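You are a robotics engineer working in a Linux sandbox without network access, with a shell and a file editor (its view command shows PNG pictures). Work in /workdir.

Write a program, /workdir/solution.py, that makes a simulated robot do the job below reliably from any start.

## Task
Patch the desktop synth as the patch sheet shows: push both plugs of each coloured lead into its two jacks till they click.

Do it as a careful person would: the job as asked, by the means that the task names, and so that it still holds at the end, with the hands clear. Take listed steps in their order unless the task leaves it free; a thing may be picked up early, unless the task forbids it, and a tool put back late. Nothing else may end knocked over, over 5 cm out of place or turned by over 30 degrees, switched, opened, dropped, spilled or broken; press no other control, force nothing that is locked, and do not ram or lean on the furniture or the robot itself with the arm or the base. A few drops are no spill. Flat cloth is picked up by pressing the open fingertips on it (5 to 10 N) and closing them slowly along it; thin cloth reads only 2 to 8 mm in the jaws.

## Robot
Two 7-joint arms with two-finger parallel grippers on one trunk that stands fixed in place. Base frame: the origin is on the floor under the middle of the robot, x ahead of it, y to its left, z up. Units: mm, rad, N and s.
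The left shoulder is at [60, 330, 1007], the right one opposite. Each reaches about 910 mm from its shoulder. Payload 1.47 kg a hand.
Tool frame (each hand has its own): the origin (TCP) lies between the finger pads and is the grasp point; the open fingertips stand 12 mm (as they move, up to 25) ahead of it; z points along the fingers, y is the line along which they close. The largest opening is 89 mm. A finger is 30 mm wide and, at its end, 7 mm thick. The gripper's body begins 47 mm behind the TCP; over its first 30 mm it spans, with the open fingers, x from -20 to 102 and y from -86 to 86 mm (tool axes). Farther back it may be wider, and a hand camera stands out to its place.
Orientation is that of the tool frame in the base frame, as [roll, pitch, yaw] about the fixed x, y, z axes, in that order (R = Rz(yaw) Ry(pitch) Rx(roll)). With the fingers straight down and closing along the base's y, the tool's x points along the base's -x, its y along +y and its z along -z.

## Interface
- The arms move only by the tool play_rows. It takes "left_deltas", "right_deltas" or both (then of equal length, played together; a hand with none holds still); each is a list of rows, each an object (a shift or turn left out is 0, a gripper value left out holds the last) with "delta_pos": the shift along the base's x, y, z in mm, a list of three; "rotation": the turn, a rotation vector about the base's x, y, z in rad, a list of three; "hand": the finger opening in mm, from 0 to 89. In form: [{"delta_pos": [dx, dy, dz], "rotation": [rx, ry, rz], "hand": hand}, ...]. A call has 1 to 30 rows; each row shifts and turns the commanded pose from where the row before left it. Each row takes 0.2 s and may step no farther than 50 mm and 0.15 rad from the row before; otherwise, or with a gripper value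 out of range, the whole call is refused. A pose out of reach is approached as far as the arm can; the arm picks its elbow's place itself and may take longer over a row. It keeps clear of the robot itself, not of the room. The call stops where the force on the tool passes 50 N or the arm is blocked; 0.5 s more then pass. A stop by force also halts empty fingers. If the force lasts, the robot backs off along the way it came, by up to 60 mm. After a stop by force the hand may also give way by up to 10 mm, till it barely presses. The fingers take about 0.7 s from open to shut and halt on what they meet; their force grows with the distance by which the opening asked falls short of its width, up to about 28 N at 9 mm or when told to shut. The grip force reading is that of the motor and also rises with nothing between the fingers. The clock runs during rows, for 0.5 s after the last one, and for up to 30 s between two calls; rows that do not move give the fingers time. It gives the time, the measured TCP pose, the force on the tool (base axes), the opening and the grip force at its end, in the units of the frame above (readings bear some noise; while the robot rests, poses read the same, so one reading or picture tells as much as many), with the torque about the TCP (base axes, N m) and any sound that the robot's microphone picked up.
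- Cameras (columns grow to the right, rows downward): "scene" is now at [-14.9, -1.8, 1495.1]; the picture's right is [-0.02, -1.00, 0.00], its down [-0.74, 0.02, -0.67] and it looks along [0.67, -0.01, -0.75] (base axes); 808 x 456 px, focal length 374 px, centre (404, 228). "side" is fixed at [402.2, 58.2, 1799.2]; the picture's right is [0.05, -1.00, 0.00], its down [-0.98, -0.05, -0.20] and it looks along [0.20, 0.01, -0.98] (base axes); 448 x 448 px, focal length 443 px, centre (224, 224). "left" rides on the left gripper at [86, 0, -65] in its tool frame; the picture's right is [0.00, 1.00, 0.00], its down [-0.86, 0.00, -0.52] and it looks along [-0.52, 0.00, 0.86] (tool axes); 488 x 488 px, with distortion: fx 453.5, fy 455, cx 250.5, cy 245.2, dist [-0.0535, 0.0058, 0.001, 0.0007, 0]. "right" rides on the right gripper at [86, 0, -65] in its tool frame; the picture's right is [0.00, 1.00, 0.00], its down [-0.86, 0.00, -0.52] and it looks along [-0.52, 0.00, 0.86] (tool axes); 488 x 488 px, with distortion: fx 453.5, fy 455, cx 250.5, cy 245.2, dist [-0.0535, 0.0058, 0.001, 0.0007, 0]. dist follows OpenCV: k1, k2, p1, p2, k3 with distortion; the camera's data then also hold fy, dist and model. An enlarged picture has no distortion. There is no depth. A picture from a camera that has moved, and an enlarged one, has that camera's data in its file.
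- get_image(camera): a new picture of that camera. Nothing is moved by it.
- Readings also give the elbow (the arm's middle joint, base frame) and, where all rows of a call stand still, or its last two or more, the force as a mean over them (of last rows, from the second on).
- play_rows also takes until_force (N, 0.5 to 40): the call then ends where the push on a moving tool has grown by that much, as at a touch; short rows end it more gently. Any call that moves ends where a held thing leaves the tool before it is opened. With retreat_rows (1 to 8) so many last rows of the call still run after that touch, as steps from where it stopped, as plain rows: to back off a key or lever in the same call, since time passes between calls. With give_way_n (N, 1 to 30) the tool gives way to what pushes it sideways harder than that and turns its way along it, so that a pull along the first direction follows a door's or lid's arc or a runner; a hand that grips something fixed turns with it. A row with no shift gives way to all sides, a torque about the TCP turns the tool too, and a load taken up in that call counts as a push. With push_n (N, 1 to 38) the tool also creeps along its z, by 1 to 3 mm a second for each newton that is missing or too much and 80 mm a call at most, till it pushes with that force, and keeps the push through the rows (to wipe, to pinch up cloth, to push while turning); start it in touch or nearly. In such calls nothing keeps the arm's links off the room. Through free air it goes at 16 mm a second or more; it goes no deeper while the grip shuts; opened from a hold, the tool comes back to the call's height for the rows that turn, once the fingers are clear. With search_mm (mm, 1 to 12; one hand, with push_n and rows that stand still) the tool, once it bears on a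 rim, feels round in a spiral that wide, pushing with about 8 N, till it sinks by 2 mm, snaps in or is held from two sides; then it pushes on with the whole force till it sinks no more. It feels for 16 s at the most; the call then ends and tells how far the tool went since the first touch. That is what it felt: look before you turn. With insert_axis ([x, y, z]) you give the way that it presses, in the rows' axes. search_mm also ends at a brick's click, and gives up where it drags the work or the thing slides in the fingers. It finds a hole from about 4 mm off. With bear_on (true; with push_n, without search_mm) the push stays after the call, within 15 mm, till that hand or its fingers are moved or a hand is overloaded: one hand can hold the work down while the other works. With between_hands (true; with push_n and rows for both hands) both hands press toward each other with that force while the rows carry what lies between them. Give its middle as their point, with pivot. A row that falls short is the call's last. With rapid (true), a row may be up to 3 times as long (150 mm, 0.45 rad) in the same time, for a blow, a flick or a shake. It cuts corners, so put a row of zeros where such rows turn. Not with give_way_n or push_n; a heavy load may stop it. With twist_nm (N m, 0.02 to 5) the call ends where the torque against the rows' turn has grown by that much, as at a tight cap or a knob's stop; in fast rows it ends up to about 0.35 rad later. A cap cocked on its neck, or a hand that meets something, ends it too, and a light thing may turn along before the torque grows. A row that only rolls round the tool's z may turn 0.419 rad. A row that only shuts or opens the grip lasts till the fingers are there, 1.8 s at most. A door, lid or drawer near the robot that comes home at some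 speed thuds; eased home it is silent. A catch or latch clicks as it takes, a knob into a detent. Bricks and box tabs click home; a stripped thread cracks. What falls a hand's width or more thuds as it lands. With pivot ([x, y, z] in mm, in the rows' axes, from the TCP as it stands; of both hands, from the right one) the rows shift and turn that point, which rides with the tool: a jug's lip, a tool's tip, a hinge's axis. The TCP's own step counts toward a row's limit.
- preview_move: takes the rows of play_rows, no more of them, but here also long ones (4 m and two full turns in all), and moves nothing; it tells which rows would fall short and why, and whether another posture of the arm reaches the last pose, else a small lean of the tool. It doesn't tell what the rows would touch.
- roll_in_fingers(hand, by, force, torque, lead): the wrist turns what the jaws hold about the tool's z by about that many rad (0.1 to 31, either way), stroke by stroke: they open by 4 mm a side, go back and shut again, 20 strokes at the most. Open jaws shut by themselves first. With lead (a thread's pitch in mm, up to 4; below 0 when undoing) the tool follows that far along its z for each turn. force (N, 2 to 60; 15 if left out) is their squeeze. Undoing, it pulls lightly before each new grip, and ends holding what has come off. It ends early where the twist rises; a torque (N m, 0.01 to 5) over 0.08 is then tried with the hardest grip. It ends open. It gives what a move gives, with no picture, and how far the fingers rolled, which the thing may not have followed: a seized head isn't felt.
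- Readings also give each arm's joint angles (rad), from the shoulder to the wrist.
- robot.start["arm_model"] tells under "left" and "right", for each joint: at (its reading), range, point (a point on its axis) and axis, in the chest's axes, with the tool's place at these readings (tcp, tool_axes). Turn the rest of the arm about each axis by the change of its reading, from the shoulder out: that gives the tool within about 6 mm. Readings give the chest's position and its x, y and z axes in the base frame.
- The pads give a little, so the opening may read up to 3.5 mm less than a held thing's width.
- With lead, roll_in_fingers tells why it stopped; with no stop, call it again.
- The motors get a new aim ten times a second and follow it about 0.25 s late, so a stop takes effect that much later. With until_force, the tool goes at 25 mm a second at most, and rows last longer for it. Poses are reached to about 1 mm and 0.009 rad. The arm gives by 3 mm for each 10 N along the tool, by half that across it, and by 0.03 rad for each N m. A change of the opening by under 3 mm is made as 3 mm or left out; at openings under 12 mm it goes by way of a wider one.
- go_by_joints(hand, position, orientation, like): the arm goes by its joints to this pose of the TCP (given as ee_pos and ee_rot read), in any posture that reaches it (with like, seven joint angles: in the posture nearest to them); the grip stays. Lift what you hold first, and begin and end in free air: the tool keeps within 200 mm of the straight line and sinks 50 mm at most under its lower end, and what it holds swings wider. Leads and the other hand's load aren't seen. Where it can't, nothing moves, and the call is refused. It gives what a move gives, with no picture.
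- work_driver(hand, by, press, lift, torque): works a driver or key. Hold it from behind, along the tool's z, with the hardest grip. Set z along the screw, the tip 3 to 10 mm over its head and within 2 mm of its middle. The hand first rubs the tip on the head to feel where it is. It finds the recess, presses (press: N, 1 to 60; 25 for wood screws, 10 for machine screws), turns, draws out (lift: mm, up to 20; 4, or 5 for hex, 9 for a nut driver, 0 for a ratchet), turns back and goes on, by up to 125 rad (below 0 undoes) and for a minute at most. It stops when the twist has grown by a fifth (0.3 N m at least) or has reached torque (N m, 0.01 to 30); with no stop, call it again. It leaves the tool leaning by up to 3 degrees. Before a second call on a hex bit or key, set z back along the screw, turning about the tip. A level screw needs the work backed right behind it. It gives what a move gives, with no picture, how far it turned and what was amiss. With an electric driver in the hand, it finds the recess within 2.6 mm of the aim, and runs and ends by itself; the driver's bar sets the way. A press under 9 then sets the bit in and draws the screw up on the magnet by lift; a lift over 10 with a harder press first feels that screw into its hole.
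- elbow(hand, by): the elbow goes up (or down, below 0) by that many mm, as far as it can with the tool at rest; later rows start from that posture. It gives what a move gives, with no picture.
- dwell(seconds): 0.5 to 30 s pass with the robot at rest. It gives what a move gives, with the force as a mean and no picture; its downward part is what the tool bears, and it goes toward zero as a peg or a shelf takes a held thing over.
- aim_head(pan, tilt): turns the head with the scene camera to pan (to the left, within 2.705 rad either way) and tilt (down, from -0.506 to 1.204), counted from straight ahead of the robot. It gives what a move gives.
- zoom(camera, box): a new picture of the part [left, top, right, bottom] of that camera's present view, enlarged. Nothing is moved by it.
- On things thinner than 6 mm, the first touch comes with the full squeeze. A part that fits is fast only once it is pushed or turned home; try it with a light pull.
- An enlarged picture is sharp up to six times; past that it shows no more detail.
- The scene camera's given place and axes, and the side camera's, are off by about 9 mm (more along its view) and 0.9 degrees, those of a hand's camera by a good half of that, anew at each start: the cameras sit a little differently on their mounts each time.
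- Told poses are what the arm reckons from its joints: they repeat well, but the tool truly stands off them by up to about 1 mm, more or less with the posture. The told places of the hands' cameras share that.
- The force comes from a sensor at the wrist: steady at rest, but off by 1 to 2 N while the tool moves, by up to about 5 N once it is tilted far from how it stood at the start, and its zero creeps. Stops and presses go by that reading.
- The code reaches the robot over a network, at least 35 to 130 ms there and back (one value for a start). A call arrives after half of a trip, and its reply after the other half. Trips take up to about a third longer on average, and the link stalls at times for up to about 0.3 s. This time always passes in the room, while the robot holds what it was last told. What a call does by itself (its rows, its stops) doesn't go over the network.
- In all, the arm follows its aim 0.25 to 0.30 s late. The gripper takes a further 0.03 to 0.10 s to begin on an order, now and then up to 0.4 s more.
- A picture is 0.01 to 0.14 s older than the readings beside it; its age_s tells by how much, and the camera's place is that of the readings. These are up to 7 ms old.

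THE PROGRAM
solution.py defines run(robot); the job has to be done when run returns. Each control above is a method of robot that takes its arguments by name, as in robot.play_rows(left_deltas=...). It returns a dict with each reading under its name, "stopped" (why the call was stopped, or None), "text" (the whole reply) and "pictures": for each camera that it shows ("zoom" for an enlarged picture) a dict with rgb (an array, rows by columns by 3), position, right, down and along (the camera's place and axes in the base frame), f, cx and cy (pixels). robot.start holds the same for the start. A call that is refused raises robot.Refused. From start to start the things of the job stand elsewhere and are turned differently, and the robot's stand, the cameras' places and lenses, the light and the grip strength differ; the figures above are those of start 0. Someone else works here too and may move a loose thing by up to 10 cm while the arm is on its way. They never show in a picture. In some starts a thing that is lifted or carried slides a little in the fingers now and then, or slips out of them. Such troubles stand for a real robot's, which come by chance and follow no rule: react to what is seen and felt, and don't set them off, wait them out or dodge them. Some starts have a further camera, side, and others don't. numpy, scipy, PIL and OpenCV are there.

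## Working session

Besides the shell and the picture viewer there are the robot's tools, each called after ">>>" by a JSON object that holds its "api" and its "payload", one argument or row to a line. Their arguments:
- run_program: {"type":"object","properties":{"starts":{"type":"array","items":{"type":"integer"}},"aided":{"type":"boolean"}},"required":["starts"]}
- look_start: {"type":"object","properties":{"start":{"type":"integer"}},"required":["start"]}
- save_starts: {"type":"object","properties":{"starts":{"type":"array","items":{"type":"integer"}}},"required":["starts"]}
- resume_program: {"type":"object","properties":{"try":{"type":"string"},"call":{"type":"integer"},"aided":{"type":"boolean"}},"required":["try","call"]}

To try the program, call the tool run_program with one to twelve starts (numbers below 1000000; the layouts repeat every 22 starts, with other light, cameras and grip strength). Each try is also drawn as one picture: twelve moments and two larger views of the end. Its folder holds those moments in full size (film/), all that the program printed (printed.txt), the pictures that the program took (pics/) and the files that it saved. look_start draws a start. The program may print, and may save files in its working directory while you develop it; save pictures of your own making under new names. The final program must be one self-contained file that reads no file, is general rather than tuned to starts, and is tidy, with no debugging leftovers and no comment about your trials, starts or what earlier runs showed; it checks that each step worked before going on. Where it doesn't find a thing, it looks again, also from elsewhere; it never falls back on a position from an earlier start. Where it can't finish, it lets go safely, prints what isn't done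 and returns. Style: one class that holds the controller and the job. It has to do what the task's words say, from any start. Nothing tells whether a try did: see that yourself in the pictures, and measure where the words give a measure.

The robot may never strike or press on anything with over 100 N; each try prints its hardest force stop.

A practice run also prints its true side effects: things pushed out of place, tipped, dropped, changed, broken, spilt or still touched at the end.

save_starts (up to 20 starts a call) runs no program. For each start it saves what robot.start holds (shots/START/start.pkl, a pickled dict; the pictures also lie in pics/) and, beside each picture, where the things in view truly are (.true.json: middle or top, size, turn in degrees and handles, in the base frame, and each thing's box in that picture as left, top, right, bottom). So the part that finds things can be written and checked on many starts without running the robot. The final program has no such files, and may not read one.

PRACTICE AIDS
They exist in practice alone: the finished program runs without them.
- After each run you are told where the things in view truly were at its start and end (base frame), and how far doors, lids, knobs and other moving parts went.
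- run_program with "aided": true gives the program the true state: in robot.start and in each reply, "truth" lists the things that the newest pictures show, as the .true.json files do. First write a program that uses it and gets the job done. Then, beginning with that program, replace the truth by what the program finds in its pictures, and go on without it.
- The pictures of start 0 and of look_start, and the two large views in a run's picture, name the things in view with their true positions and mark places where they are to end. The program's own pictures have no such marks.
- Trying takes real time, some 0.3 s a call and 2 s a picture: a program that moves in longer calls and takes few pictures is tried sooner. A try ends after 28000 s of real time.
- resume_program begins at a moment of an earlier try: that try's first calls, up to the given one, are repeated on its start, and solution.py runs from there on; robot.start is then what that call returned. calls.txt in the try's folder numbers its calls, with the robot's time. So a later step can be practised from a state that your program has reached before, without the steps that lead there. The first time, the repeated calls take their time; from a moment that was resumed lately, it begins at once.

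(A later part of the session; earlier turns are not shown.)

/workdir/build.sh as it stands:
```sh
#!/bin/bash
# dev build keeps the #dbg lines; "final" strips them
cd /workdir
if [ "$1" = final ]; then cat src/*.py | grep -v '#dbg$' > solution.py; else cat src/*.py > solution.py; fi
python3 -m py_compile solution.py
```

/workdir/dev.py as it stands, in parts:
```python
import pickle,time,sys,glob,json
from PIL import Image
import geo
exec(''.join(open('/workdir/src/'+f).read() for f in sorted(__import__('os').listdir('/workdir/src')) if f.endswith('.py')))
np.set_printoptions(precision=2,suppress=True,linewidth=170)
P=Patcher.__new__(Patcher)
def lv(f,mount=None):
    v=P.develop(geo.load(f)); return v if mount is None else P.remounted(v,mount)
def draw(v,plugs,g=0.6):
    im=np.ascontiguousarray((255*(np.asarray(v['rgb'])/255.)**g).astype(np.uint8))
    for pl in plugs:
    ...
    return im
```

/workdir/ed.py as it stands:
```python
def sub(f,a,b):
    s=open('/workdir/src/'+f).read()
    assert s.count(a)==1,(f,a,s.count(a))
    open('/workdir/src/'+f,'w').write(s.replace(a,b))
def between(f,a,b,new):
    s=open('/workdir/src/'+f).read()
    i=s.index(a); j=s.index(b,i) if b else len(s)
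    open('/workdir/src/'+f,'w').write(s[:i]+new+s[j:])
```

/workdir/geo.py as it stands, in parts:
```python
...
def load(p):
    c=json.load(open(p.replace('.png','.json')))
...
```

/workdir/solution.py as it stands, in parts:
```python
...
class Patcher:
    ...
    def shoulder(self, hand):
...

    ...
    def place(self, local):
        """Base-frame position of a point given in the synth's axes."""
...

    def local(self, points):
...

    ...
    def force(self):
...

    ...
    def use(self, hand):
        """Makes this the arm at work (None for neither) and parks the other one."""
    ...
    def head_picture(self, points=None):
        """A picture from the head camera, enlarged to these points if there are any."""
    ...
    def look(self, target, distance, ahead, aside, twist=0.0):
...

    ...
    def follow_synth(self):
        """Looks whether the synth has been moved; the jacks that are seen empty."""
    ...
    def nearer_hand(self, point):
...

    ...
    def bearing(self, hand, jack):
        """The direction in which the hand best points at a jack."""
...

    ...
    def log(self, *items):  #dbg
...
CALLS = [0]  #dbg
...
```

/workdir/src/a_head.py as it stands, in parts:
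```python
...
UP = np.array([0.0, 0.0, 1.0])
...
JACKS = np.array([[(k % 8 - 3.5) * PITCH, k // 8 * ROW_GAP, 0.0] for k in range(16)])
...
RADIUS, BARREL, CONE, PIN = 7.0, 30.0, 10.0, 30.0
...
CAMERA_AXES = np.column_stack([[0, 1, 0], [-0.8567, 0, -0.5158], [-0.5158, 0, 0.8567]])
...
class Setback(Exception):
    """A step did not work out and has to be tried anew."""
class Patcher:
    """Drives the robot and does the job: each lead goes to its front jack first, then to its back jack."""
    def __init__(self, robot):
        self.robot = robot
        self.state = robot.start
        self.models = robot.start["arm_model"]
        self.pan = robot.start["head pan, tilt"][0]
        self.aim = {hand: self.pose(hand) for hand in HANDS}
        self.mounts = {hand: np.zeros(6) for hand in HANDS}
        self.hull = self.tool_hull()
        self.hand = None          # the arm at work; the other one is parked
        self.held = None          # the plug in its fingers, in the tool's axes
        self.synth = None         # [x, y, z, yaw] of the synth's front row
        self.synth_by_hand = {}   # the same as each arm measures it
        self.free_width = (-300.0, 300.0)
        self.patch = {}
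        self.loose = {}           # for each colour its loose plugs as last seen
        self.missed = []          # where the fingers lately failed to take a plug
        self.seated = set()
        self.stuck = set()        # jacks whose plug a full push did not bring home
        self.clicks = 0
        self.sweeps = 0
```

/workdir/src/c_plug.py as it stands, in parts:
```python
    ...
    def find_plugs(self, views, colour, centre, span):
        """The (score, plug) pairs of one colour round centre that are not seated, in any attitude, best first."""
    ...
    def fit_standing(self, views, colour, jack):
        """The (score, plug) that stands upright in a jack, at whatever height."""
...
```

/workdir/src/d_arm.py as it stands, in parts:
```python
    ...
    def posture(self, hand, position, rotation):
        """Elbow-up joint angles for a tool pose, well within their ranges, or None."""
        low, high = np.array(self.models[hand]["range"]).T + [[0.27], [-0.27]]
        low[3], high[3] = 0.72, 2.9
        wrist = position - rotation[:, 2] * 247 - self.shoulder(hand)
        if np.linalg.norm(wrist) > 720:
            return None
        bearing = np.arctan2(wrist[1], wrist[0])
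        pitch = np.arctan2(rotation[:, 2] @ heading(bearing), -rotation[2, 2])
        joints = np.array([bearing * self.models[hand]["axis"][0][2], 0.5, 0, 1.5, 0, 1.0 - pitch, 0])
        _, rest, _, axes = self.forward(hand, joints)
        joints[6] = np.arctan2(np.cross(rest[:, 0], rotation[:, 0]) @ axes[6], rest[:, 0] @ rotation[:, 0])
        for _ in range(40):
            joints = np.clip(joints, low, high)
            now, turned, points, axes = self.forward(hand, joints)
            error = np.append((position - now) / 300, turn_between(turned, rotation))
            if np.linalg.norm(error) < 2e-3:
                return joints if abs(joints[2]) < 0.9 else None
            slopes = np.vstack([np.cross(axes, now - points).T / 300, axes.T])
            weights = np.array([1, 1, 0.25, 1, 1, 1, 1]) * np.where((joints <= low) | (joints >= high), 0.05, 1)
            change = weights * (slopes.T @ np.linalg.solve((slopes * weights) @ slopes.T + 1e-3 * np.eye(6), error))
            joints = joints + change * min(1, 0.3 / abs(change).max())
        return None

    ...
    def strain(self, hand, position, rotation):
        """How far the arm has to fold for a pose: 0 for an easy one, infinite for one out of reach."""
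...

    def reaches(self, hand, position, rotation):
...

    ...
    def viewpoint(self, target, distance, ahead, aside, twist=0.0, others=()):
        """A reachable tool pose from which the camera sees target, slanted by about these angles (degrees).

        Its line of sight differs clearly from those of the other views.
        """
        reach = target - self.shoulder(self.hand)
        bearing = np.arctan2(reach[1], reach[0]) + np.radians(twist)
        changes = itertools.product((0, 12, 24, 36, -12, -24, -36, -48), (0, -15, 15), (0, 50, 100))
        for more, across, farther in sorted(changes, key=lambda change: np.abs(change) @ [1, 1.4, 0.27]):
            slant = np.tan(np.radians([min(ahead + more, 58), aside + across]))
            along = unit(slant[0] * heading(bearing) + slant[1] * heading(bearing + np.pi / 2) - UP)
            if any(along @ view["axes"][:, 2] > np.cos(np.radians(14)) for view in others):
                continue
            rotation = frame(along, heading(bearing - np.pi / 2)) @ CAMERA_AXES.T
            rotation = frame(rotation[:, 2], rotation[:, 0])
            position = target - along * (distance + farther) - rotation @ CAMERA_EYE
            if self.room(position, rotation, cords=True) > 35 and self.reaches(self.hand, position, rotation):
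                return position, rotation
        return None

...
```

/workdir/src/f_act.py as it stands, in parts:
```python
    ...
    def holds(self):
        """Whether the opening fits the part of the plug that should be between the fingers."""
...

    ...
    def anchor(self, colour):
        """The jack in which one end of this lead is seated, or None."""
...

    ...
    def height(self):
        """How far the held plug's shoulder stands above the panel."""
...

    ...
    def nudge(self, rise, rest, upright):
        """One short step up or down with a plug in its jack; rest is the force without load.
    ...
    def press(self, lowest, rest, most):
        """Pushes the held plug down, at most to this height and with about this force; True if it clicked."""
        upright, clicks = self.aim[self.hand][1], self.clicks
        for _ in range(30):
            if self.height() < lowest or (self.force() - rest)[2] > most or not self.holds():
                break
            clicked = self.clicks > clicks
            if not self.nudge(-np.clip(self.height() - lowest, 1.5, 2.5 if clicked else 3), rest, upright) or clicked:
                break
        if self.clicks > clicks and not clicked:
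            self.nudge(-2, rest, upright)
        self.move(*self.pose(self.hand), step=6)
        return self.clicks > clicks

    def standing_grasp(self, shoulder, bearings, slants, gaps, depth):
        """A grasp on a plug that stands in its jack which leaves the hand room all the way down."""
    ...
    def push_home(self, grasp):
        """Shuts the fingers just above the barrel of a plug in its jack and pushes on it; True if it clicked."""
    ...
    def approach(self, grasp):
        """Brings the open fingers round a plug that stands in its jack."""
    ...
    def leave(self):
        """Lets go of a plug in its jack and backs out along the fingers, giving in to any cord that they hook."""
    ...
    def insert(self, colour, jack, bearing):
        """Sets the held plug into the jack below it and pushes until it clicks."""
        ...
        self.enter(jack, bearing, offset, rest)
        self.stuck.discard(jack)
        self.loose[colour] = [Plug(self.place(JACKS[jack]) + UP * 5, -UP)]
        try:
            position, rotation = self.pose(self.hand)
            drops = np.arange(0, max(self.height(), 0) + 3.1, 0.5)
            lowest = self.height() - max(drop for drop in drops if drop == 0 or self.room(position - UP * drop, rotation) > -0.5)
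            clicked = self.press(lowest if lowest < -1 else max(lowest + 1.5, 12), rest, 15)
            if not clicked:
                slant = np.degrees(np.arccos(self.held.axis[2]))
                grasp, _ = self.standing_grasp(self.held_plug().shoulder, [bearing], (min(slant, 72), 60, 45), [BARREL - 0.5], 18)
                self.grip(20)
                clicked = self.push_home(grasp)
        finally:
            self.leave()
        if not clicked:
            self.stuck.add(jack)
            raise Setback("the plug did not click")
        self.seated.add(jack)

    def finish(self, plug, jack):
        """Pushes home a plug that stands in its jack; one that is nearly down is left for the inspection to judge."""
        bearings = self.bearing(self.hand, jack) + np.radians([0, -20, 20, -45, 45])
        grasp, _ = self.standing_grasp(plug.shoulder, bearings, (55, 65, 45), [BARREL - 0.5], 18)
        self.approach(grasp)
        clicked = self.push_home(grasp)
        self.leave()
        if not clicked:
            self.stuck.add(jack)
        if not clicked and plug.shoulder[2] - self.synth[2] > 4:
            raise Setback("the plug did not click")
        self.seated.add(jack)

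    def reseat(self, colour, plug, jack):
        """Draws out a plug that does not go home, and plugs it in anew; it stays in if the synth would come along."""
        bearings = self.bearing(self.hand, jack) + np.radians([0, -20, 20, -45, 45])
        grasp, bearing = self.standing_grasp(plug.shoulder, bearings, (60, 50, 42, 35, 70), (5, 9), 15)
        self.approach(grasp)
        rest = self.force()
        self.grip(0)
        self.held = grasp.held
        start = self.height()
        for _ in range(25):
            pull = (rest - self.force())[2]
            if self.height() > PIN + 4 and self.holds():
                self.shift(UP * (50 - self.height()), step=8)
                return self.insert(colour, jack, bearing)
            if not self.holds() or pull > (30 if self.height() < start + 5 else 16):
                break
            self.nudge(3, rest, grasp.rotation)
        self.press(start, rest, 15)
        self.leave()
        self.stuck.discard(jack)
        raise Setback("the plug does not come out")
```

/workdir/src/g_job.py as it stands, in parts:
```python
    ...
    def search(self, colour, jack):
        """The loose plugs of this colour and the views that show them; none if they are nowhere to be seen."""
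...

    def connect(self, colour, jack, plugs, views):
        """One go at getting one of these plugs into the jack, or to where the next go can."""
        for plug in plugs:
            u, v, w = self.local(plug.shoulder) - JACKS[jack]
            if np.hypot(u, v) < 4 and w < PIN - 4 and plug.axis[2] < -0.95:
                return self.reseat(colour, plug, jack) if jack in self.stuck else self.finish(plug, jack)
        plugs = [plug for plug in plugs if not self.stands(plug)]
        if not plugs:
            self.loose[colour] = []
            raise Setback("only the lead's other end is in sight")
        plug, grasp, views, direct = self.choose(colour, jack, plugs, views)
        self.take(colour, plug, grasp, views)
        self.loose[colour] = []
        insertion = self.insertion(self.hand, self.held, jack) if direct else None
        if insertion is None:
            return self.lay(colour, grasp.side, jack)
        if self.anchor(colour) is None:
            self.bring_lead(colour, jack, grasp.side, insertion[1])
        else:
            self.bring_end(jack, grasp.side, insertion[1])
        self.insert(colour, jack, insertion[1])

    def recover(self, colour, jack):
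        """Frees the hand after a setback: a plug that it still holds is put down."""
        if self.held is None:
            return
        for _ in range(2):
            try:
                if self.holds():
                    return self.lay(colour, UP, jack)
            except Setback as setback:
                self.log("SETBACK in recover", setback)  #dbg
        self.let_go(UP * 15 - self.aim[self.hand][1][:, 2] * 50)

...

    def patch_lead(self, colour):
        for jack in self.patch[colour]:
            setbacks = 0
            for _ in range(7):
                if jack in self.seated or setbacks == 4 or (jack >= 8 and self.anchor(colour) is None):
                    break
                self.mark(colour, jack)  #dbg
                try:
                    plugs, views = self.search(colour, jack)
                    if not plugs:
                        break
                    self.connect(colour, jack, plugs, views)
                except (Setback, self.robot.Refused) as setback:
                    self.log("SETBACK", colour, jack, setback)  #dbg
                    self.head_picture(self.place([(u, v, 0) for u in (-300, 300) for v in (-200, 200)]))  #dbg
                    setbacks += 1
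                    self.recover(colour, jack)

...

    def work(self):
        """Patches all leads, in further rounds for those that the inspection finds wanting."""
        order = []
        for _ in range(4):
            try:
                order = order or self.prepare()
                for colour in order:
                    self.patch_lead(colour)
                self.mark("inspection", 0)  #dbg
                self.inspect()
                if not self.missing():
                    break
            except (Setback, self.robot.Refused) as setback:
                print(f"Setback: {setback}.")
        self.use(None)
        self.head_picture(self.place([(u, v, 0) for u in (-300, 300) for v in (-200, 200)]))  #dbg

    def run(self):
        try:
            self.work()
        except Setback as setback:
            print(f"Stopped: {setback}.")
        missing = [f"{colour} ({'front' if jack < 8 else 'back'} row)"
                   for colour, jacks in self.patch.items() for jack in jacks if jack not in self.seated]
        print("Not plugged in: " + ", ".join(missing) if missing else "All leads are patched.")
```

```bash
cd /workdir; cat > /tmp/edit3.py <<'EOF'
import sys; sys.path.insert(0,'/workdir')
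from ed import sub, between
sub('a_head.py','''        self.seated = set()
        self.stuck = set()        # jacks whose plug a full push did not bring home
''','''        self.seated = set()       # the jacks with a plug in them
        self.proud = set()        # those of them whose plug is not all the way home
        self.stuck = set()        # those whose plug did not click under a full push
''')
between('f_act.py','''        if not clicked:
            self.stuck.add(jack)
            raise Setback("the plug did not click")
        self.seated.add(jack)
''','    def reseat(','''        self.seated.add(jack)
        if not clicked:
            self.proud.add(jack)
            self.stuck.add(jack)
            raise Setback("the plug did not click")

    def finish(self, plug, jack):
        """Pushes home a plug that stands in its jack; if it is nearly down, the next inspection is to judge it."""
        bearings = self.bearing(self.hand, jack) + np.radians([0, -20, 20, -45, 45])
        grasp, _ = self.standing_grasp(plug.shoulder, bearings, (55, 65, 45), [BARREL - 0.5], 18)
        self.approach(grasp)
        clicked = self.push_home(grasp)
        self.leave()
        self.seated.add(jack)
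        if not clicked:
            self.stuck.add(jack)
            if plug.shoulder[2] - self.synth[2] > 4:
                self.proud.add(jack)

''')
between('g_job.py','    def connect(','''        plug, grasp, views, direct = self.choose''','''    def connect(self, colour, jack, plugs, views):
        """One go at getting one of these plugs into the jack, or to where the next go can."""
        for plug, socket in itertools.product(plugs, self.patch[colour]):
            u, v, w = self.local(plug.shoulder) - JACKS[socket]
            if np.hypot(u, v) < 4 and w < PIN - 4 and plug.axis[2] < -0.95:
                self.seated.add(socket)
                self.proud.add(socket)
                return
''')
sub('g_job.py','''    def recover(''','''    def low_views(self, target):
        """Pictures of a place on the panel from low down, which show how high its plugs stand."""
        views = []
        for ahead, aside in ((42, 0), (35, 25), (35, -25)):
            views += filter(None, [self.look(target + UP * 15, 200, ahead, aside, others=views)])
        if not views:
            raise Setback("the arm cannot look at the plugs")
        return views

    def mend(self, colour, jack):
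        """Pushes home a plug that stands proud, or plugs it in anew if a push has failed before."""
        self.use(self.nearer_hand(self.place(JACKS[jack])))
        self.follow_synth()
        score, plug = self.fit_standing(self.low_views(self.place(JACKS[jack])), colour, jack)
        self.log("mend", score, self.local(plug.shoulder) - JACKS[jack], jack in self.stuck)  #dbg
        self.seated.remove(jack)
        self.proud.remove(jack)
        self.loose[colour] = [plug]
        if score < 0.45:
            raise Setback("the plug is not seen in its jack")
        if jack in self.stuck:
            self.reseat(colour, plug, jack)
        else:
            self.finish(plug, jack)

    def recover(''')
between('g_job.py','    def patch_lead(','    def work(','''    def done(self, jack):
        return jack in self.seated and jack not in self.proud

    def patch_lead(self, colour):
        for jack in self.patch[colour]:
            setbacks = 0
            for _ in range(8):
                if self.done(jack) or setbacks == 4 or (jack >= 8 and self.anchor(colour) is None):
                    break
                self.mark(colour, jack)  #dbg
                try:
                    if jack in self.proud:
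                        self.mend(colour, jack)
                        continue
                    plugs, views = self.search(colour, jack)
                    if not plugs:
                        break
                    self.connect(colour, jack, plugs, views)
                except (Setback, self.robot.Refused) as setback:
                    self.log("SETBACK", colour, jack, setback)  #dbg
                    self.head_picture(self.place([(u, v, 0) for u in (-300, 300) for v in (-200, 200)]))  #dbg
                    setbacks += 1
                    self.recover(colour, jack)

    def inspect(self):
        """Checks that each seated plug is still there and stands no higher than the rest."""
        heights = {}
        for side in (-1, 1):
            self.use(self.nearer_hand(self.place([side * 84, 25, 0])))
            empty = self.follow_synth()
            views = self.low_views(self.place([side * 84, 25, 0]))
            for colour, jacks in self.patch.items():
                for jack in jacks:
                    if self.done(jack) and JACKS[jack][0] * side > 0:
                        score, plug = self.fit_standing(views, colour, jack)
                        self.log("inspect", colour, jack, score, self.local(plug.shoulder) - JACKS[jack], jack in empty)  #dbg
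                        if score > 0.45:
                            heights[jack] = plug.shoulder[2] - self.synth[2]
                        elif jack in empty:
                            self.seated.remove(jack)
                            self.loose[colour] = []
        usual = np.clip(np.median(list(heights.values()) or [0]), -1, 0.5)
        self.proud.update(jack for jack, height in heights.items() if height > usual + 1.6)
        self.log("PROUD", self.proud, usual)  #dbg

    def missing(self):
        return [(colour, jack) for colour, jacks in self.patch.items() for jack in jacks if not self.done(jack)]

''')
between('g_job.py','''        missing = [f"{colour}''',None,'''        missing = [f"{colour} ({'front' if jack < 8 else 'back'} row)" for colour, jack in self.missing()]
        if not self.patch:
            print("Nothing is patched.")
        else:
            print("Not plugged in: " + ", ".join(missing) if missing else "All leads are patched.")

    def mark(self, *what):  #dbg
        import pickle  #dbg
        self.log("==== ", *what)  #dbg
        keep = {k: v for k, v in self.__dict__.items() if k not in ("robot", "state", "hull", "aim")}  #dbg
        keep["loose"] = {c: [tuple(p) for p in ps] for c, ps in self.loose.items()}  #dbg
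        with open("marks.pkl", "ab") as f:  #dbg
            pickle.dump((CALLS[0], what, keep), f)  #dbg
  #dbg
''')
sub('f_act.py','''        upright, clicks = self.aim[self.hand][1], self.clicks
        for _ in range(30):
            if self.height() < lowest or (self.force() - rest)[2] > most or not self.holds():
                break
            clicked = self.clicks > clicks
            if not self.nudge(-np.clip(self.height() - lowest, 1.5, 2.5 if clicked else 3), rest, upright) or clicked:
                break
        if self.clicks > clicks and not clicked:
            self.nudge(-2, rest, upright)
''','''        upright, clicks = self.aim[self.hand][1], self.clicks
        for _ in range(30):
            if self.clicks > clicks or self.height() < lowest or (self.force() - rest)[2] > most or not self.holds():
                break
            if not self.nudge(-np.clip(self.height() - lowest, 1.5, 3), rest, upright):
                break
        if self.clicks > clicks and (self.force() - rest)[2] < 30:
            self.nudge(-2.5, rest, upright)
''')
EOF
python3 /tmp/edit3.py && ./build.sh && python3 -m pyflakes solution.py 2>&1 | head; sed -n '/def choose/,/def low_views/p' src/g_job.py | head -60
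```

```text
python3.13: No module named pyflakes
    def choose(self, colour, jack, plugs, views):
        """Picks the arm and the grasp: (plug, grasp, views, whether the grasp suits the jack)."""
        other = HANDS[1 - HANDS.index(self.hand)]
        direct = self.plan_insertion(self.hand, plugs, jack, views)
        plan = direct
        if not direct and not self.plan_insertion(other, plugs, jack, views):
            plan = self.plan_shift(self.hand, plugs, views)
        if not plan:
            self.use(other)
            plugs, views = self.observe(colour, plugs[0].shoulder)
            direct = self.plan_insertion(self.hand, plugs, jack, views)
            plan = direct or self.plan_shift(self.hand, plugs, views)
        if not plan:
            raise Setback("the plug lies where the fingers cannot take it")
        cost, plug, grasp = plan
        self.log("plan", self.hand, "direct" if direct else "shift", cost, self.local(plug.shoulder), grasp.side, grasp.held.shoulder, np.degrees(np.arccos(grasp.held.axis[2])), grasp.opening, self.twists(plugs, grasp, jack))  #dbg
        return plug, grasp, views, direct is not None

    def connect(self, colour, jack, plugs, views):
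        """One go at getting one of these plugs into the jack, or to where the next go can."""
        for plug, socket in itertools.product(plugs, self.patch[colour]):
            u, v, w = self.local(plug.shoulder) - JACKS[socket]
            if np.hypot(u, v) < 4 and w < PIN - 4 and plug.axis[2] < -0.95:
                self.seated.add(socket)
                self.proud.add(socket)
                return
        plug, grasp, views, direct = self.choose(colour, jack, plugs, views)
        self.take(colour, plug, grasp, views)
        self.loose[colour] = []
        insertion = self.insertion(self.hand, self.held, jack) if direct else None
        if insertion is None:
            return self.lay(colour, grasp.side, jack)
        if self.anchor(colour) is None:
            self.bring_lead(colour, jack, grasp.side, insertion[1])
        else:
            self.bring_end(jack, grasp.side, insertion[1])
        self.insert(colour, jack, insertion[1])

    def low_views(self, target):
```

```bash
cd /workdir; ls runs/015_start3/pics | head -20; cat > t.py <<'EOF'
exec(open('/workdir/dev.py').read())
st=pickle.load(open('shots/0/start.pkl','rb'))
class R: start=st; Refused=KeyError
p=Patcher(R); p.hand='right'
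p.synth=np.array([669.48, 15.17, 788.92, 0.035]); m=np.array([-0.78, -3.57, 3.08, -0.002, -0.008, 0])
p.patch=dict(red=(2,8), orange=(0,9), yellow=(1,10), green=(5,12), blue=(3,14), purple=(7,13), pink=(6,15))
p.seated = set(range(16)) - {4, 11, 15, 10}
fs=sorted(glob.glob('runs/015_start3/pics/*_right.png'))[-6:]
print(fs)
vs=[lv(f,m) for f in fs]
for side,views in ((-1,vs[:3]),(1,vs[3:])):
    for c,js in p.patch.items():
        for j in js:
            if JACKS[j][0]*side>0:
                t=time.time(); s,pl=p.fit_standing(views,c,j); print(c,j,round(s,2),p.local(pl.shoulder)-JACKS[j],round(time.time()-t,2))
t=time.time(); print(p.find_plugs(vs[:2],'yellow',p.place([-100,-60,-30]),105),time.time()-t)
t=time.time(); print(p.find_plugs(vs[3:5],'orange',p.place([300,-60,-30]),105),time.time()-t)
p.synth=np.array([553,364,789,0.84]); p.hand='left'; p.seated=set()
for tgt in ([-300,-125,-51],[-150,-125,-51],[0,-125,-51],[-250,-200,-51]):
    oth=[]
    for a in ((24, 14), (6, -14), (30, -16), (10, 18)):
        t=time.time(); q=p.viewpoint(p.place(tgt),235,*a,others=oth)
        if q is None: print(tgt,a,None); continue
        ax=q[1]@CAMERA_AXES; oth.append({'axes':ax}); print(tgt,a,ax[:,2],q[0],p.posture('left',*q),round(time.time()-t,2))
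EOF
python3 t.py
```

```text
727_right.json
727_right.png
729_right.json
729_right.png
732_right.json
732_right.png
735_right.json
735_right.png
739_right.json
739_right.png
745_right.json
745_right.png
['runs/015_start3/pics/727_right.png', 'runs/015_start3/pics/729_right.png', 'runs/015_start3/pics/732_right.png', 'runs/015_start3/pics/735_right.png', 'runs/015_start3/pics/739_right.png', 'runs/015_start3/pics/745_right.png']
red 2 0.79 [ 0.13  0.05 -1.18] 0.07
red 8 0.75 [ 0.32  0.12 -1.2 ] 0.06
orange 0 0.95 [ 0.29  0.34 -0.9 ] 0.06
orange 9 0.91 [0.46 0.33 2.33] 0.08
yellow 1 1.0 [ 0.25 -0.06 -0.75] 0.06
yellow 10 0.0 [ 0. -0. -2.] 0.06
blue 3 1.0 [ 0.4   0.02 -1.07] 0.05
green 5 0.92 [ 0.05 -0.24 -0.7 ] 0.06
green 12 0.97 [ 0.3  -0.16 -0.6 ] 0.06
blue 14 0.71 [ 0.19 -0.39  0.57] 0.07
purple 7 0.88 [ 0.12 -0.36  0.17] 0.06
purple 13 0.86 [ 0.46 -0.69 -0.42] 0.06
pink 6 0.95 [0.41 0.02 1.83] 0.06
pink 15 0.24 [-0.57  0.24  0.32] 0.05
[] 0.22004365921020508
[] 0.017787694931030273
[-300, -125, -51] (24, 14) [-0.3   0.07 -0.95] [286.36 431.77 969.62] [-0.11 -1.08 -0.02  2.89 -0.4   1.17  0.57] 0.14
[-300, -125, -51] (6, -14) [-0.1  -0.37 -0.93] [239.25 533.96 967.83] [-1.08 -0.87  0.02  2.78  0.32  1.12 -0.45] 0.06
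[-300, -125, -51] (30, -16) [ 0.76  0.39 -0.52] [ 50.98 367.3  827.05] [ 2.07  0.53  0.56  2.74 -0.06  1.51 -2.78] 0.05
[-300, -125, -51] (10, 18) [-0.21  0.52 -0.83] [263.85 325.64 925.96] [ 0.91 -0.67 -0.01  2.89 -0.7   1.56  1.69] 0.08
[-150, -125, -51] (24, 14) [-0.42  0.17 -0.89] [378.66 343.65 874.54] [ 0.09 -0.45 -0.02  2.78 -0.34  0.74  0.34] 0.22
[-150, -125, -51] (6, -14) [-0.46 -0.28 -0.85] [384.87 403.52 872.32] [-0.34 -0.32  0.02  2.66  0.26  0.82 -0.26] 0.09
[-150, -125, -51] (30, -16) [-0.06 -0.29 -0.96] [332.89 432.63 966.91] [-0.68 -0.93  0.04  2.87  0.56  0.99 -0.69] 0.12
[-150, -125, -51] (10, 18) [-0.28  0.5  -0.82] [356.49 298.22 858.5 ] [ 0.51 -0.4  -0.05  2.84 -0.83  0.89  0.98] 0.18
[0, -125, -51] (24, 14) [ 0.03  0.24 -0.97] [425.17 244.33 868.95] [ 0.3  -0.35 -0.09  2.84 -1.22  0.29  1.12] 0.07
[0, -125, -51] (6, -14) [ 0.07 -0.25 -0.97] [421.12 310.71 864.07] [-0.05 -0.38  0.14  2.88  1.62  0.29 -1.51] 0.01
[0, -125, -51] (30, -16) [ 0.02 -0.52 -0.85] [427.93 346.86 849.02] [-0.47 -0.2   0.12  2.78  1.44  0.76 -1.58] 0.05
[0, -125, -51] (10, 18) [ 0.22  0.51 -0.83] [400.52 207.4  842.99] [ 0.83 -0.17 -0.12  2.8  -1.51  0.84  1.73] 0.02
[-250, -200, -51] (24, 14) [ 0.22  0.54 -0.82] [147.1  245.2  913.16] [ 1.89 -0.5   0.    2.88 -0.44  1.75  2.3 ] 0.16
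[-250, -200, -51] (6, -14) [-0.22 -0.31 -0.93] [248.84 443.19 967.83] [-0.85 -1.11  0.01  2.87  0.31  1.3  -0.53] 0.05
[-250, -200, -51] (30, -16) [ 0.81  0.07 -0.58] [ 60.59 362.14 812.72] [ 2.45  0.51  0.54  2.75 -0.08  1.46 -2.78] 0.01
[-250, -200, -51] (10, 18) [-0.64  0.07 -0.76] [289.76 363.93 865.74] [ 0.01 -0.58 -0.01  2.85 -0.21  1.05  0.27] 0.14
```

```bash
cd /workdir; cat > /tmp/edit4.py <<'EOF'
import sys; sys.path.insert(0,'/workdir')
from ed import sub, between
sub('d_arm.py','''        if np.linalg.norm(wrist) > 720:
            return None
        bearing = np.arctan2(wrist[1], wrist[0])
''','''        bearing = np.arctan2(wrist[1], wrist[0])
        if np.linalg.norm(wrist) > 720 or abs(bearing) > 1.7:
            return None
''')
sub('d_arm.py','''> 35 and self.reaches(self.hand, position, rotation):''','''> 35 and self.strain(self.hand, position, rotation) < 3.5:''')
between('g_job.py','    def inspect(','    def missing(','''    def inspect(self):
        """Checks that each seated plug is still there and stands no higher than its neighbours."""
        for side in (-1, 1):
            self.use(self.nearer_hand(self.place([side * 84, 25, 0])))
            empty = self.follow_synth()
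            views, heights = self.low_views(self.place([side * 84, 25, 0])), {}
            for colour, jacks in self.patch.items():
                for jack in jacks:
                    if self.done(jack) and JACKS[jack][0] * side > 0:
                        score, plug = self.fit_standing(views, colour, jack)
                        self.log("inspect", colour, jack, score, self.local(plug.shoulder) - JACKS[jack], jack in empty)  #dbg
                        if score > 0.45:
                            heights[jack] = plug.shoulder[2] - self.synth[2]
                        elif jack in empty:
                            self.seated.remove(jack)
                            self.loose[colour] = []
            usual = np.clip(np.median(list(heights.values()) or [0]), -1.5, 0.5)
            self.proud.update(jack for jack, height in heights.items() if height > usual + 1.4)
            self.log("PROUD", self.proud, usual)  #dbg

''')
EOF
python3 /tmp/edit4.py && ./build.sh && python3 t.py | tail -16
```

```text
[-300, -125, -51] (24, 14) [-0.45 -0.06 -0.89] [322.73 463.76 963.61] [-0.3  -0.68 -0.01  2.67 -0.26  1.11  0.35] 0.11
[-300, -125, -51] (6, -14) [-0.26 -0.46 -0.85] [279.96 559.06 956.97] [-0.94 -0.5   0.01  2.54  0.21  1.13 -0.26] 0.05
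[-300, -125, -51] (30, -16) [ 0.09 -0.56 -0.83] [195.48 579.04 944.42] [-1.48 -0.57  0.02  2.67  0.55  1.24 -0.83] 0.05
[-300, -125, -51] (10, 18) [-0.61  0.17 -0.78] [329.58 417.42 899.17] [ 0.04 -0.45 -0.03  2.7  -0.51  1.12  0.68] 0.13
[-150, -125, -51] (24, 14) [-0.42  0.17 -0.89] [399.82 335.37 919.08] [ 0.12 -0.45 -0.02  2.65 -0.3   0.88  0.32] 0.26
[-150, -125, -51] (6, -14) [-0.46 -0.28 -0.85] [384.87 403.52 872.32] [-0.34 -0.32  0.02  2.66  0.26  0.82 -0.26] 0.09
[-150, -125, -51] (30, -16) [-0.2  -0.53 -0.83] [356.64 463.51 903.13] [-0.78 -0.4   0.04  2.68  0.65  1.   -0.78] 0.16
[-150, -125, -51] (10, 18) [-0.44  0.45 -0.78] [382.05 305.7  860.36] [ 0.38 -0.26 -0.04  2.67 -0.62  0.91  0.65] 0.24
[0, -125, -51] (24, 14) [-0.17  0.26 -0.95] [453.12 240.98 874.59] [ 0.34 -0.23 -0.06  2.67 -0.62  0.46  0.57] 0.14
[0, -125, -51] (6, -14) [-0.33 -0.19 -0.93] [476.38 301.4  875.29] [-0.05 -0.15  0.05  2.55  0.45  0.57 -0.41] 0.04
[0, -125, -51] (30, -16) [-0.16 -0.49 -0.85] [451.9  343.41 857.41] [-0.37 -0.14  0.1   2.65  1.12  0.71 -1.14] 0.13
[0, -125, -51] (10, 18) [ 0.05  0.54 -0.84] [423.29 203.36 852.54] [ 0.72 -0.14 -0.11  2.68 -1.23  0.76  1.31] 0.11
[-250, -200, -51] (24, 14) [-0.48  0.33 -0.82] [310.41 294.25 945.82] [ 0.51 -0.66 -0.01  2.69 -0.42  1.31  0.72] 0.22
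[-250, -200, -51] (6, -14) [-0.58 -0.36 -0.73] [311.62 440.63 900.01] [-0.51 -0.42  0.01  2.62  0.13  1.15 -0.17] 0.06
[-250, -200, -51] (30, -16) None
[-250, -200, -51] (10, 18) [-0.64  0.07 -0.76] [321.89 360.63 903.91] [ 0.03 -0.52 -0.01  2.69 -0.19  1.14  0.27] 0.16
```

>>> {"api": "run_program", "payload": {
  "starts": [2,3,4,5,7,8,9,14]
}}

```text
start 2: the program ran to its end; ended at 1469 s after 927 calls; force stops 1, the hardest at 50 N; side effects: none; picture: runs/021_start2/film.png
truly, at the start (base frame, mm): red patch lead middle [767.0, -250.0, 733.0]; red patch plug middle [686.0, -209.0, 737.0], turned -55.0 degrees; red patch plug middle [677.0, -252.0, 737.0], turned 58.0 degrees; orange patch lead middle [674.0, 370.0, 733.0]; orange patch plug middle [586.0, 394.0, 737.0], turned -63.0 degrees; orange patch plug middle [585.0, 350.0, 737.0], turned 24.0 degrees; yellow patch lead middle [542.0, -207.0, 733.0]; yellow patch plug middle [577.0, -123.0, 737.0], turned -157.0 degrees; yellow patch plug middle [534.0, -117.0, 737.0], turned -124.0 degrees; green patch lead middle [558.0, 274.0, 733.0]; green patch plug middle [523.0, 190.0, 737.0], turned 8.0 degrees; green patch plug middle [567.0, 184.0, 737.0], turned 156.0 degrees; blue patch lead middle [710.0, 263.0, 733.0]; blue patch plug middle [626.0, 295.0, 737.0], turned -80.0 degrees; blue patch plug middle [621.0, 252.0, 737.0], turned 66.0 degrees; purple patch lead middle [551.0, -44.0, 733.0]
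truly, at the end (base frame, mm): red patch lead middle [718.0, 119.0, 870.0]; red patch plug middle [718.0, 169.0, 793.0], turned 164.0 degrees; red patch plug middle [674.0, 81.0, 793.0], turned -163.0 degrees; orange patch lead middle [716.0, 174.0, 836.0]; orange patch plug middle [668.0, 165.0, 793.0], turned 168.0 degrees; orange patch plug middle [721.0, 127.0, 793.0], turned -161.0 degrees; yellow patch lead middle [722.0, 132.0, 846.0]; yellow patch plug middle [671.0, 123.0, 793.0], turned -160.0 degrees; yellow patch plug middle [724.0, 85.0, 793.0], turned -156.0 degrees; green patch lead middle [730.0, -23.0, 819.0]; green patch plug middle [684.0, -44.0, 793.0], turned 168.0 degrees; green patch plug middle [730.0, 1.0, 793.0], turned -151.0 degrees; blue patch lead middle [721.0, -17.0, 869.0]; blue patch plug middle [677.0, 39.0, 793.0], turned 171.0 degrees; blue patch plug middle [737.0, -82.0, 793.0], turned -177.0 degrees; purple patch lead middle [741.0, -102.0, 840.0]
All leads are patched.

start 3: the program ran to its end; ended at 1705 s after 1110 calls; force stops 1, the hardest at 50 N; side effects: none; picture: runs/021_start3/film.png
truly, at the start (base frame, mm): red patch lead middle [716.0, -234.0, 733.0]; red patch plug middle [628.0, -213.0, 737.0], turned -69.0 degrees; red patch plug middle [628.0, -256.0, 737.0], turned -63.0 degrees; orange patch lead middle [750.0, 321.0, 735.0]; orange patch plug middle [679.0, 377.0, 737.0], turned 64.0 degrees; orange patch plug middle [661.0, 337.0, 737.0], turned 83.0 degrees; yellow patch lead middle [577.0, -244.0, 733.0]; yellow patch plug middle [593.0, -153.0, 737.0], turned -162.0 degrees; yellow patch plug middle [550.0, -161.0, 737.0], turned -113.0 degrees; green patch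 lead middle [517.0, 302.0, 733.0]; green patch plug middle [536.0, 213.0, 737.0], turned 42.0 degrees; green patch plug middle [575.0, 233.0, 737.0], turned -169.0 degrees; blue patch lead middle [738.0, 272.0, 736.0]; blue patch plug middle [650.0, 293.0, 737.0], turned 90.0 degrees; blue patch plug middle [650.0, 249.0, 737.0], turned 91.0 degrees; purple patch lead middle [539.0, -11.0, 733.0]
truly, at the end (base frame, mm): red patch lead middle [720.0, 104.0, 835.0]; red patch plug middle [715.0, 163.0, 793.0], turned 143.0 degrees; red patch plug middle [667.0, 77.0, 793.0], turned -165.0 degrees; orange patch lead middle [711.0, 160.0, 865.0]; orange patch plug middle [716.0, 121.0, 793.0], turned 18.0 degrees; orange patch plug middle [665.0, 161.0, 793.0], turned -2.0 degrees; yellow patch lead middle [719.0, 120.0, 852.0]; yellow patch plug middle [666.0, 119.0, 793.0], turned -166.0 degrees; yellow patch plug middle [717.0, 79.0, 793.0], turned -137.0 degrees; green patch lead middle [720.0, -50.0, 836.0]; green patch plug middle [720.0, -5.0, 793.0], turned 157.0 degrees; green patch plug middle [671.0, -48.0, 793.0], turned 161.0 degrees; blue patch lead middle [717.0, -20.0, 863.0]; blue patch plug middle [669.0, 35.0, 793.0], turned 155.0 degrees; blue patch plug middle [723.0, -89.0, 793.0], turned -155.0 degrees; purple patch lead middle [729.0, -106.0, 835.0]
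Setback: there is no free way for the arm.
Setback: there is no free way for the arm.
Setback: there is no free way for the arm.
Setback: there is no free way for the arm.
All leads are patched.

start 4: the program ran to its end; ended at 2332 s after 1469 calls; force stops 1, the hardest at 50 N; side effects: none; picture: runs/021_start4/film.png
truly, at the start (base frame, mm): red patch lead middle [730.0, -240.0, 733.0]; red patch plug middle [646.0, -204.0, 737.0], turned -52.0 degrees; red patch plug middle [639.0, -248.0, 737.0], turned 61.0 degrees; orange patch lead middle [699.0, 384.0, 733.0]; orange patch plug middle [608.0, 381.0, 737.0], turned -45.0 degrees; orange patch plug middle [620.0, 339.0, 737.0], turned 41.0 degrees; yellow patch lead middle [498.0, -245.0, 733.0]; yellow patch plug middle [565.0, -184.0, 737.0], turned 149.0 degrees; yellow patch plug middle [529.0, -159.0, 737.0], turned 148.0 degrees; green patch lead middle [573.0, 247.0, 733.0]; green patch plug middle [530.0, 167.0, 737.0], turned 2.0 degrees; green patch plug middle [573.0, 156.0, 737.0], turned 150.0 degrees; blue patch lead middle [795.0, 313.0, 733.0]; blue patch plug middle [707.0, 296.0, 737.0], turned -48.0 degrees; blue patch plug middle [725.0, 256.0, 737.0], turned 98.0 degrees; purple patch lead middle [525.0, -76.0, 733.0]
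truly, at the end (base frame, mm): red patch lead middle [701.0, 133.0, 876.0]; red patch plug middle [674.0, 88.0, 793.0], turned 171.0 degrees; red patch plug middle [726.0, 170.0, 793.0], turned -4.0 degrees; orange patch lead middle [722.0, 173.0, 831.0]; orange patch plug middle [725.0, 129.0, 793.0], turned 71.0 degrees; orange patch plug middle [676.0, 172.0, 793.0], turned 174.0 degrees; yellow patch lead middle [729.0, 131.0, 835.0]; yellow patch plug middle [724.0, 86.0, 793.0], turned 56.0 degrees; yellow patch plug middle [675.0, 130.0, 793.0], turned 172.0 degrees; green patch lead middle [712.0, -25.0, 823.0]; green patch plug middle [721.0, 3.0, 793.0], turned 127.0 degrees; green patch plug middle [670.0, -38.0, 793.0], turned 158.0 degrees; blue patch lead middle [721.0, -12.0, 859.0]; blue patch plug middle [672.0, 46.0, 793.0], turned 167.0 degrees; blue patch plug middle [719.0, -81.0, 793.0], turned 161.0 degrees; purple patch lead middle [722.0, -94.0, 858.0]
Not plugged in: pink (front row), pink (back row)

start 5: the program ran to its end; ended at 1763 s after 1123 calls; force stops 0; side effects: none; picture: runs/021_start5/film.png
truly, at the start (base frame, mm): red patch lead middle [769.0, -238.0, 733.0]; red patch plug middle [683.0, -208.0, 737.0], turned -48.0 degrees; red patch plug middle [679.0, -251.0, 737.0], turned 65.0 degrees; orange patch lead middle [646.0, 381.0, 733.0]; orange patch plug middle [557.0, 395.0, 737.0], turned -57.0 degrees; orange patch plug middle [560.0, 352.0, 737.0], turned 30.0 degrees; yellow patch lead middle [537.0, -229.0, 733.0]; yellow patch plug middle [556.0, -140.0, 737.0], turned -150.0 degrees; yellow patch plug middle [512.0, -141.0, 737.0], turned -63.0 degrees; green patch lead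 middle [524.0, 247.0, 733.0]; green patch plug middle [524.0, 156.0, 737.0], turned 30.0 degrees; green patch plug middle [567.0, 167.0, 737.0], turned 179.0 degrees; blue patch lead middle [712.0, 273.0, 733.0]; blue patch plug middle [629.0, 311.0, 737.0], turned -83.0 degrees; blue patch plug middle [622.0, 267.0, 737.0], turned 63.0 degrees; purple patch lead middle [573.0, -39.0, 733.0]
truly, at the end (base frame, mm): red patch lead middle [698.0, 116.0, 868.0]; red patch plug middle [696.0, 167.0, 793.0], turned 146.0 degrees; red patch plug middle [651.0, 80.0, 793.0], turned -160.0 degrees; orange patch lead middle [694.0, 175.0, 846.0]; orange patch plug middle [699.0, 126.0, 793.0], turned 51.0 degrees; orange patch plug middle [646.0, 164.0, 793.0], turned 172.0 degrees; yellow patch lead middle [671.0, 103.0, 826.0]; yellow patch plug middle [701.0, 84.0, 793.0], turned 134.0 degrees; yellow patch plug middle [649.0, 122.0, 793.0], turned -154.0 degrees; green patch lead middle [714.0, -43.0, 846.0]; green patch plug middle [706.0, 0.0, 793.0], turned 156.0 degrees; green patch plug middle [659.0, -45.0, 793.0], turned 169.0 degrees; blue patch lead middle [701.0, -16.0, 867.0]; blue patch plug middle [654.0, 39.0, 793.0], turned 165.0 degrees; blue patch plug middle [712.0, -84.0, 793.0], turned -173.0 degrees; purple patch lead middle [710.0, -101.0, 824.0]
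All leads are patched.

start 7: the program ran to its end; ended at 1806 s after 1130 calls; force stops 0; side effects: none; picture: runs/021_start7/film.png
truly, at the start (base frame, mm): red patch lead middle [723.0, -394.0, 733.0]; red patch plug middle [639.0, -360.0, 737.0], turned -51.0 degrees; red patch plug middle [633.0, -403.0, 737.0], turned 63.0 degrees; orange patch lead middle [688.0, 246.0, 733.0]; orange patch plug middle [599.0, 227.0, 737.0], turned -35.0 degrees; orange patch plug middle [619.0, 188.0, 737.0], turned 52.0 degrees; yellow patch lead middle [571.0, -389.0, 733.0]; yellow patch plug middle [569.0, -298.0, 737.0], turned -136.0 degrees; yellow patch plug middle [526.0, -310.0, 737.0], turned -48.0 degrees; green patch lead middle [526.0, 107.0, 733.0]; green patch plug middle [521.0, 17.0, 737.0], turned 27.0 degrees; green patch plug middle [564.0, 25.0, 737.0], turned 175.0 degrees; blue patch lead middle [756.0, 118.0, 733.0]; blue patch plug middle [669.0, 142.0, 737.0], turned -74.0 degrees; blue patch plug middle [668.0, 98.0, 737.0], turned 72.0 degrees; purple patch lead middle [556.0, -181.0, 733.0]
truly, at the end (base frame, mm): red patch lead middle [708.0, -37.0, 840.0]; red patch plug middle [707.0, 24.0, 793.0], turned 152.0 degrees; red patch plug middle [654.0, -58.0, 793.0], turned -168.0 degrees; orange patch lead middle [703.0, 21.0, 820.0]; orange patch plug middle [705.0, -18.0, 793.0], turned 97.0 degrees; orange patch plug middle [657.0, 26.0, 793.0], turned 168.0 degrees; yellow patch lead middle [696.0, -28.0, 876.0]; yellow patch plug middle [655.0, -16.0, 793.0], turned -176.0 degrees; yellow patch plug middle [704.0, -60.0, 793.0], turned -119.0 degrees; green patch lead middle [701.0, -186.0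, 856.0]; green patch plug middle [700.0, -144.0, 793.0], turned 165.0 degrees; green patch plug middle [648.0, -183.0, 793.0], turned -176.0 degrees; blue patch lead middle [694.0, -159.0, 865.0]; blue patch plug middle [652.0, -100.0, 793.0], turned 161.0 degrees; blue patch plug middle [696.0, -227.0, 793.0], turned -164.0 degrees; purple patch lead middle [699.0, -245.0, 835.0]
All leads are patched.

start 8: the program ran to its end; ended at 1626 s after 1027 calls; force stops 0; side effects: none; picture: runs/021_start8/film.png
truly, at the start (base frame, mm): red patch lead middle [738.0, -330.0, 733.0]; red patch plug middle [650.0, -308.0, 737.0], turned -51.0 degrees; red patch plug middle [650.0, -352.0, 737.0], turned 73.0 degrees; orange patch lead middle [690.0, 245.0, 733.0]; orange patch plug middle [608.0, 287.0, 737.0], turned -75.0 degrees; orange patch plug middle [599.0, 244.0, 737.0], turned 13.0 degrees; yellow patch lead middle [510.0, -343.0, 733.0]; yellow patch plug middle [568.0, -272.0, 737.0], turned -176.0 degrees; yellow patch plug middle [528.0, -254.0, 737.0], turned -90.0 degrees; green patch lead middle [531.0, 191.0, 733.0]; green patch plug middle [506.0, 104.0, 737.0], turned 14.0 degrees; green patch plug middle [550.0, 103.0, 737.0], turned 162.0 degrees; blue patch lead middle [794.0, 170.0, 733.0]; blue patch plug middle [711.0, 207.0, 737.0], turned -83.0 degrees; blue patch plug middle [704.0, 163.0, 737.0], turned 63.0 degrees; purple patch lead middle [573.0, -182.0, 733.0]
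truly, at the end (base frame, mm): red patch lead middle [710.0, 12.0, 869.0]; red patch plug middle [715.0, 61.0, 793.0], turned 155.0 degrees; red patch plug middle [660.0, -19.0, 793.0], turned -164.0 degrees; orange patch lead middle [714.0, 68.0, 832.0]; orange patch plug middle [713.0, 20.0, 793.0], turned 62.0 degrees; orange patch plug middle [666.0, 65.0, 793.0], turned 164.0 degrees; yellow patch lead middle [707.0, 19.0, 826.0]; yellow patch plug middle [663.0, 23.0, 793.0], turned -164.0 degrees; yellow patch plug middle [710.0, -22.0, 793.0], turned -133.0 degrees; green patch lead middle [704.0, -134.0, 826.0]; green patch plug middle [652.0, -145.0, 793.0], turned 164.0 degrees; green patch plug middle [705.0, -106.0, 793.0], turned -168.0 degrees; blue patch lead middle [700.0, -119.0, 863.0]; blue patch plug middle [658.0, -61.0, 793.0], turned -179.0 degrees; blue patch plug middle [699.0, -190.0, 793.0], turned -143.0 degrees; purple patch lead middle [705.0, -202.0, 831.0]
Setback: there is no free way for the arm.
Setback: there is no free way for the arm.
All leads are patched.

start 9: the program ran to its end; ended at 1742 s after 1126 calls; force stops 0; side effects: none; picture: runs/021_start9/film.png
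truly, at the start (base frame, mm): red patch lead middle [825.0, 279.0, 733.0]; red patch plug middle [748.0, 231.0, 737.0], turned 3.0 degrees; red patch plug middle [779.0, 200.0, 737.0], turned 117.0 degrees; orange patch lead middle [389.0, 717.0, 733.0]; orange patch plug middle [315.0, 660.0, 737.0], turned -30.0 degrees; orange patch plug middle [356.0, 634.0, 737.0], turned 131.0 degrees; yellow patch lead middle [634.0, 118.0, 733.0]; yellow patch plug middle [585.0, 195.0, 737.0], turned -105.0 degrees; yellow patch plug middle [555.0, 163.0, 737.0], turned -18.0 degrees; green patch lead middle [293.0, 505.0, 733.0]; green patch plug middle [323.0, 419.0, 737.0], turned 49.0 degrees; green patch plug middle [360.0, 443.0, 737.0], turned -162.0 degrees; blue patch lead middle [463.0, 673.0, 733.0]; blue patch plug middle [407.0, 605.0, 737.0], turned 144.0 degrees; blue patch plug middle [436.0, 586.0, 737.0], turned -12.0 degrees; purple patch lead middle [516.0, 253.0, 733.0]
truly, at the end (base frame, mm): red patch lead middle [519.0, 465.0, 866.0]; red patch plug middle [478.0, 500.0, 793.0], turned -154.0 degrees; red patch plug middle [506.0, 407.0, 793.0], turned -140.0 degrees; orange patch lead middle [477.0, 506.0, 841.0]; orange patch plug middle [509.0, 472.0, 793.0], turned 100.0 degrees; orange patch plug middle [444.0, 463.0, 793.0], turned -132.0 degrees; yellow patch lead middle [509.0, 480.0, 839.0]; yellow patch plug middle [475.0, 435.0, 793.0], turned -91.0 degrees; yellow patch plug middle [540.0, 444.0, 793.0], turned -82.0 degrees; green patch lead middle [629.0, 365.0, 838.0]; green patch plug middle [600.0, 322.0, 793.0], turned -143.0 degrees; green patch plug middle [602.0, 387.0, 793.0], turned -151.0 degrees; blue patch lead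 middle [609.0, 373.0, 866.0]; blue patch plug middle [538.0, 378.0, 793.0], turned -115.0 degrees; blue patch plug middle [664.0, 331.0, 793.0], turned -125.0 degrees; purple patch lead middle [675.0, 326.0, 833.0]
All leads are patched.

start 14: the program ran to its end; ended at 1619 s after 1023 calls; force stops 0; side effects: none; picture: runs/021_start14/film.png
truly, at the start (base frame, mm): red patch lead middle [738.0, -230.0, 733.0]; red patch plug middle [650.0, -208.0, 737.0], turned -51.0 degrees; red patch plug middle [650.0, -252.0, 737.0], turned 73.0 degrees; orange patch lead middle [799.0, 336.0, 733.0]; orange patch plug middle [733.0, 395.0, 737.0], turned 31.0 degrees; orange patch plug middle [704.0, 351.0, 737.0], turned 53.0 degrees; yellow patch lead middle [511.0, -205.0, 733.0]; yellow patch plug middle [569.0, -134.0, 737.0], turned -177.0 degrees; yellow patch plug middle [529.0, -116.0, 737.0], turned -90.0 degrees; green patch lead middle [537.0, 267.0, 733.0]; green patch plug middle [520.0, 178.0, 737.0], turned 19.0 degrees; green patch plug middle [564.0, 181.0, 737.0], turned 168.0 degrees; blue patch lead middle [815.0, 296.0, 739.0]; blue patch plug middle [734.0, 264.0, 737.0], turned -68.0 degrees; blue patch plug middle [758.0, 236.0, 738.0], turned -57.0 degrees; purple patch lead middle [574.0, -44.0, 733.0]
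truly, at the end (base frame, mm): red patch lead middle [710.0, 105.0, 867.0]; red patch plug middle [711.0, 157.0, 793.0], turned 145.0 degrees; red patch plug middle [660.0, 74.0, 793.0], turned -170.0 degrees; orange patch lead middle [711.0, 155.0, 861.0]; orange patch plug middle [661.0, 158.0, 793.0], turned 168.0 degrees; orange patch plug middle [710.0, 115.0, 793.0], turned 177.0 degrees; yellow patch lead middle [714.0, 121.0, 847.0]; yellow patch plug middle [660.0, 116.0, 793.0], turned -161.0 degrees; yellow patch plug middle [709.0, 73.0, 793.0], turned -159.0 degrees; green patch lead middle [711.0, -52.0, 850.0]; green patch plug middle [708.0, -11.0, 793.0], turned 165.0 degrees; green patch plug middle [657.0, -52.0, 793.0], turned 162.0 degrees; blue patch lead middle [681.0, -33.0, 871.0]; blue patch plug middle [659.0, 32.0, 793.0], turned -23.0 degrees; blue patch plug middle [706.0, -95.0, 793.0], turned -131.0 degrees; purple patch lead middle [711.0, -113.0, 834.0]
All leads are patched.
```

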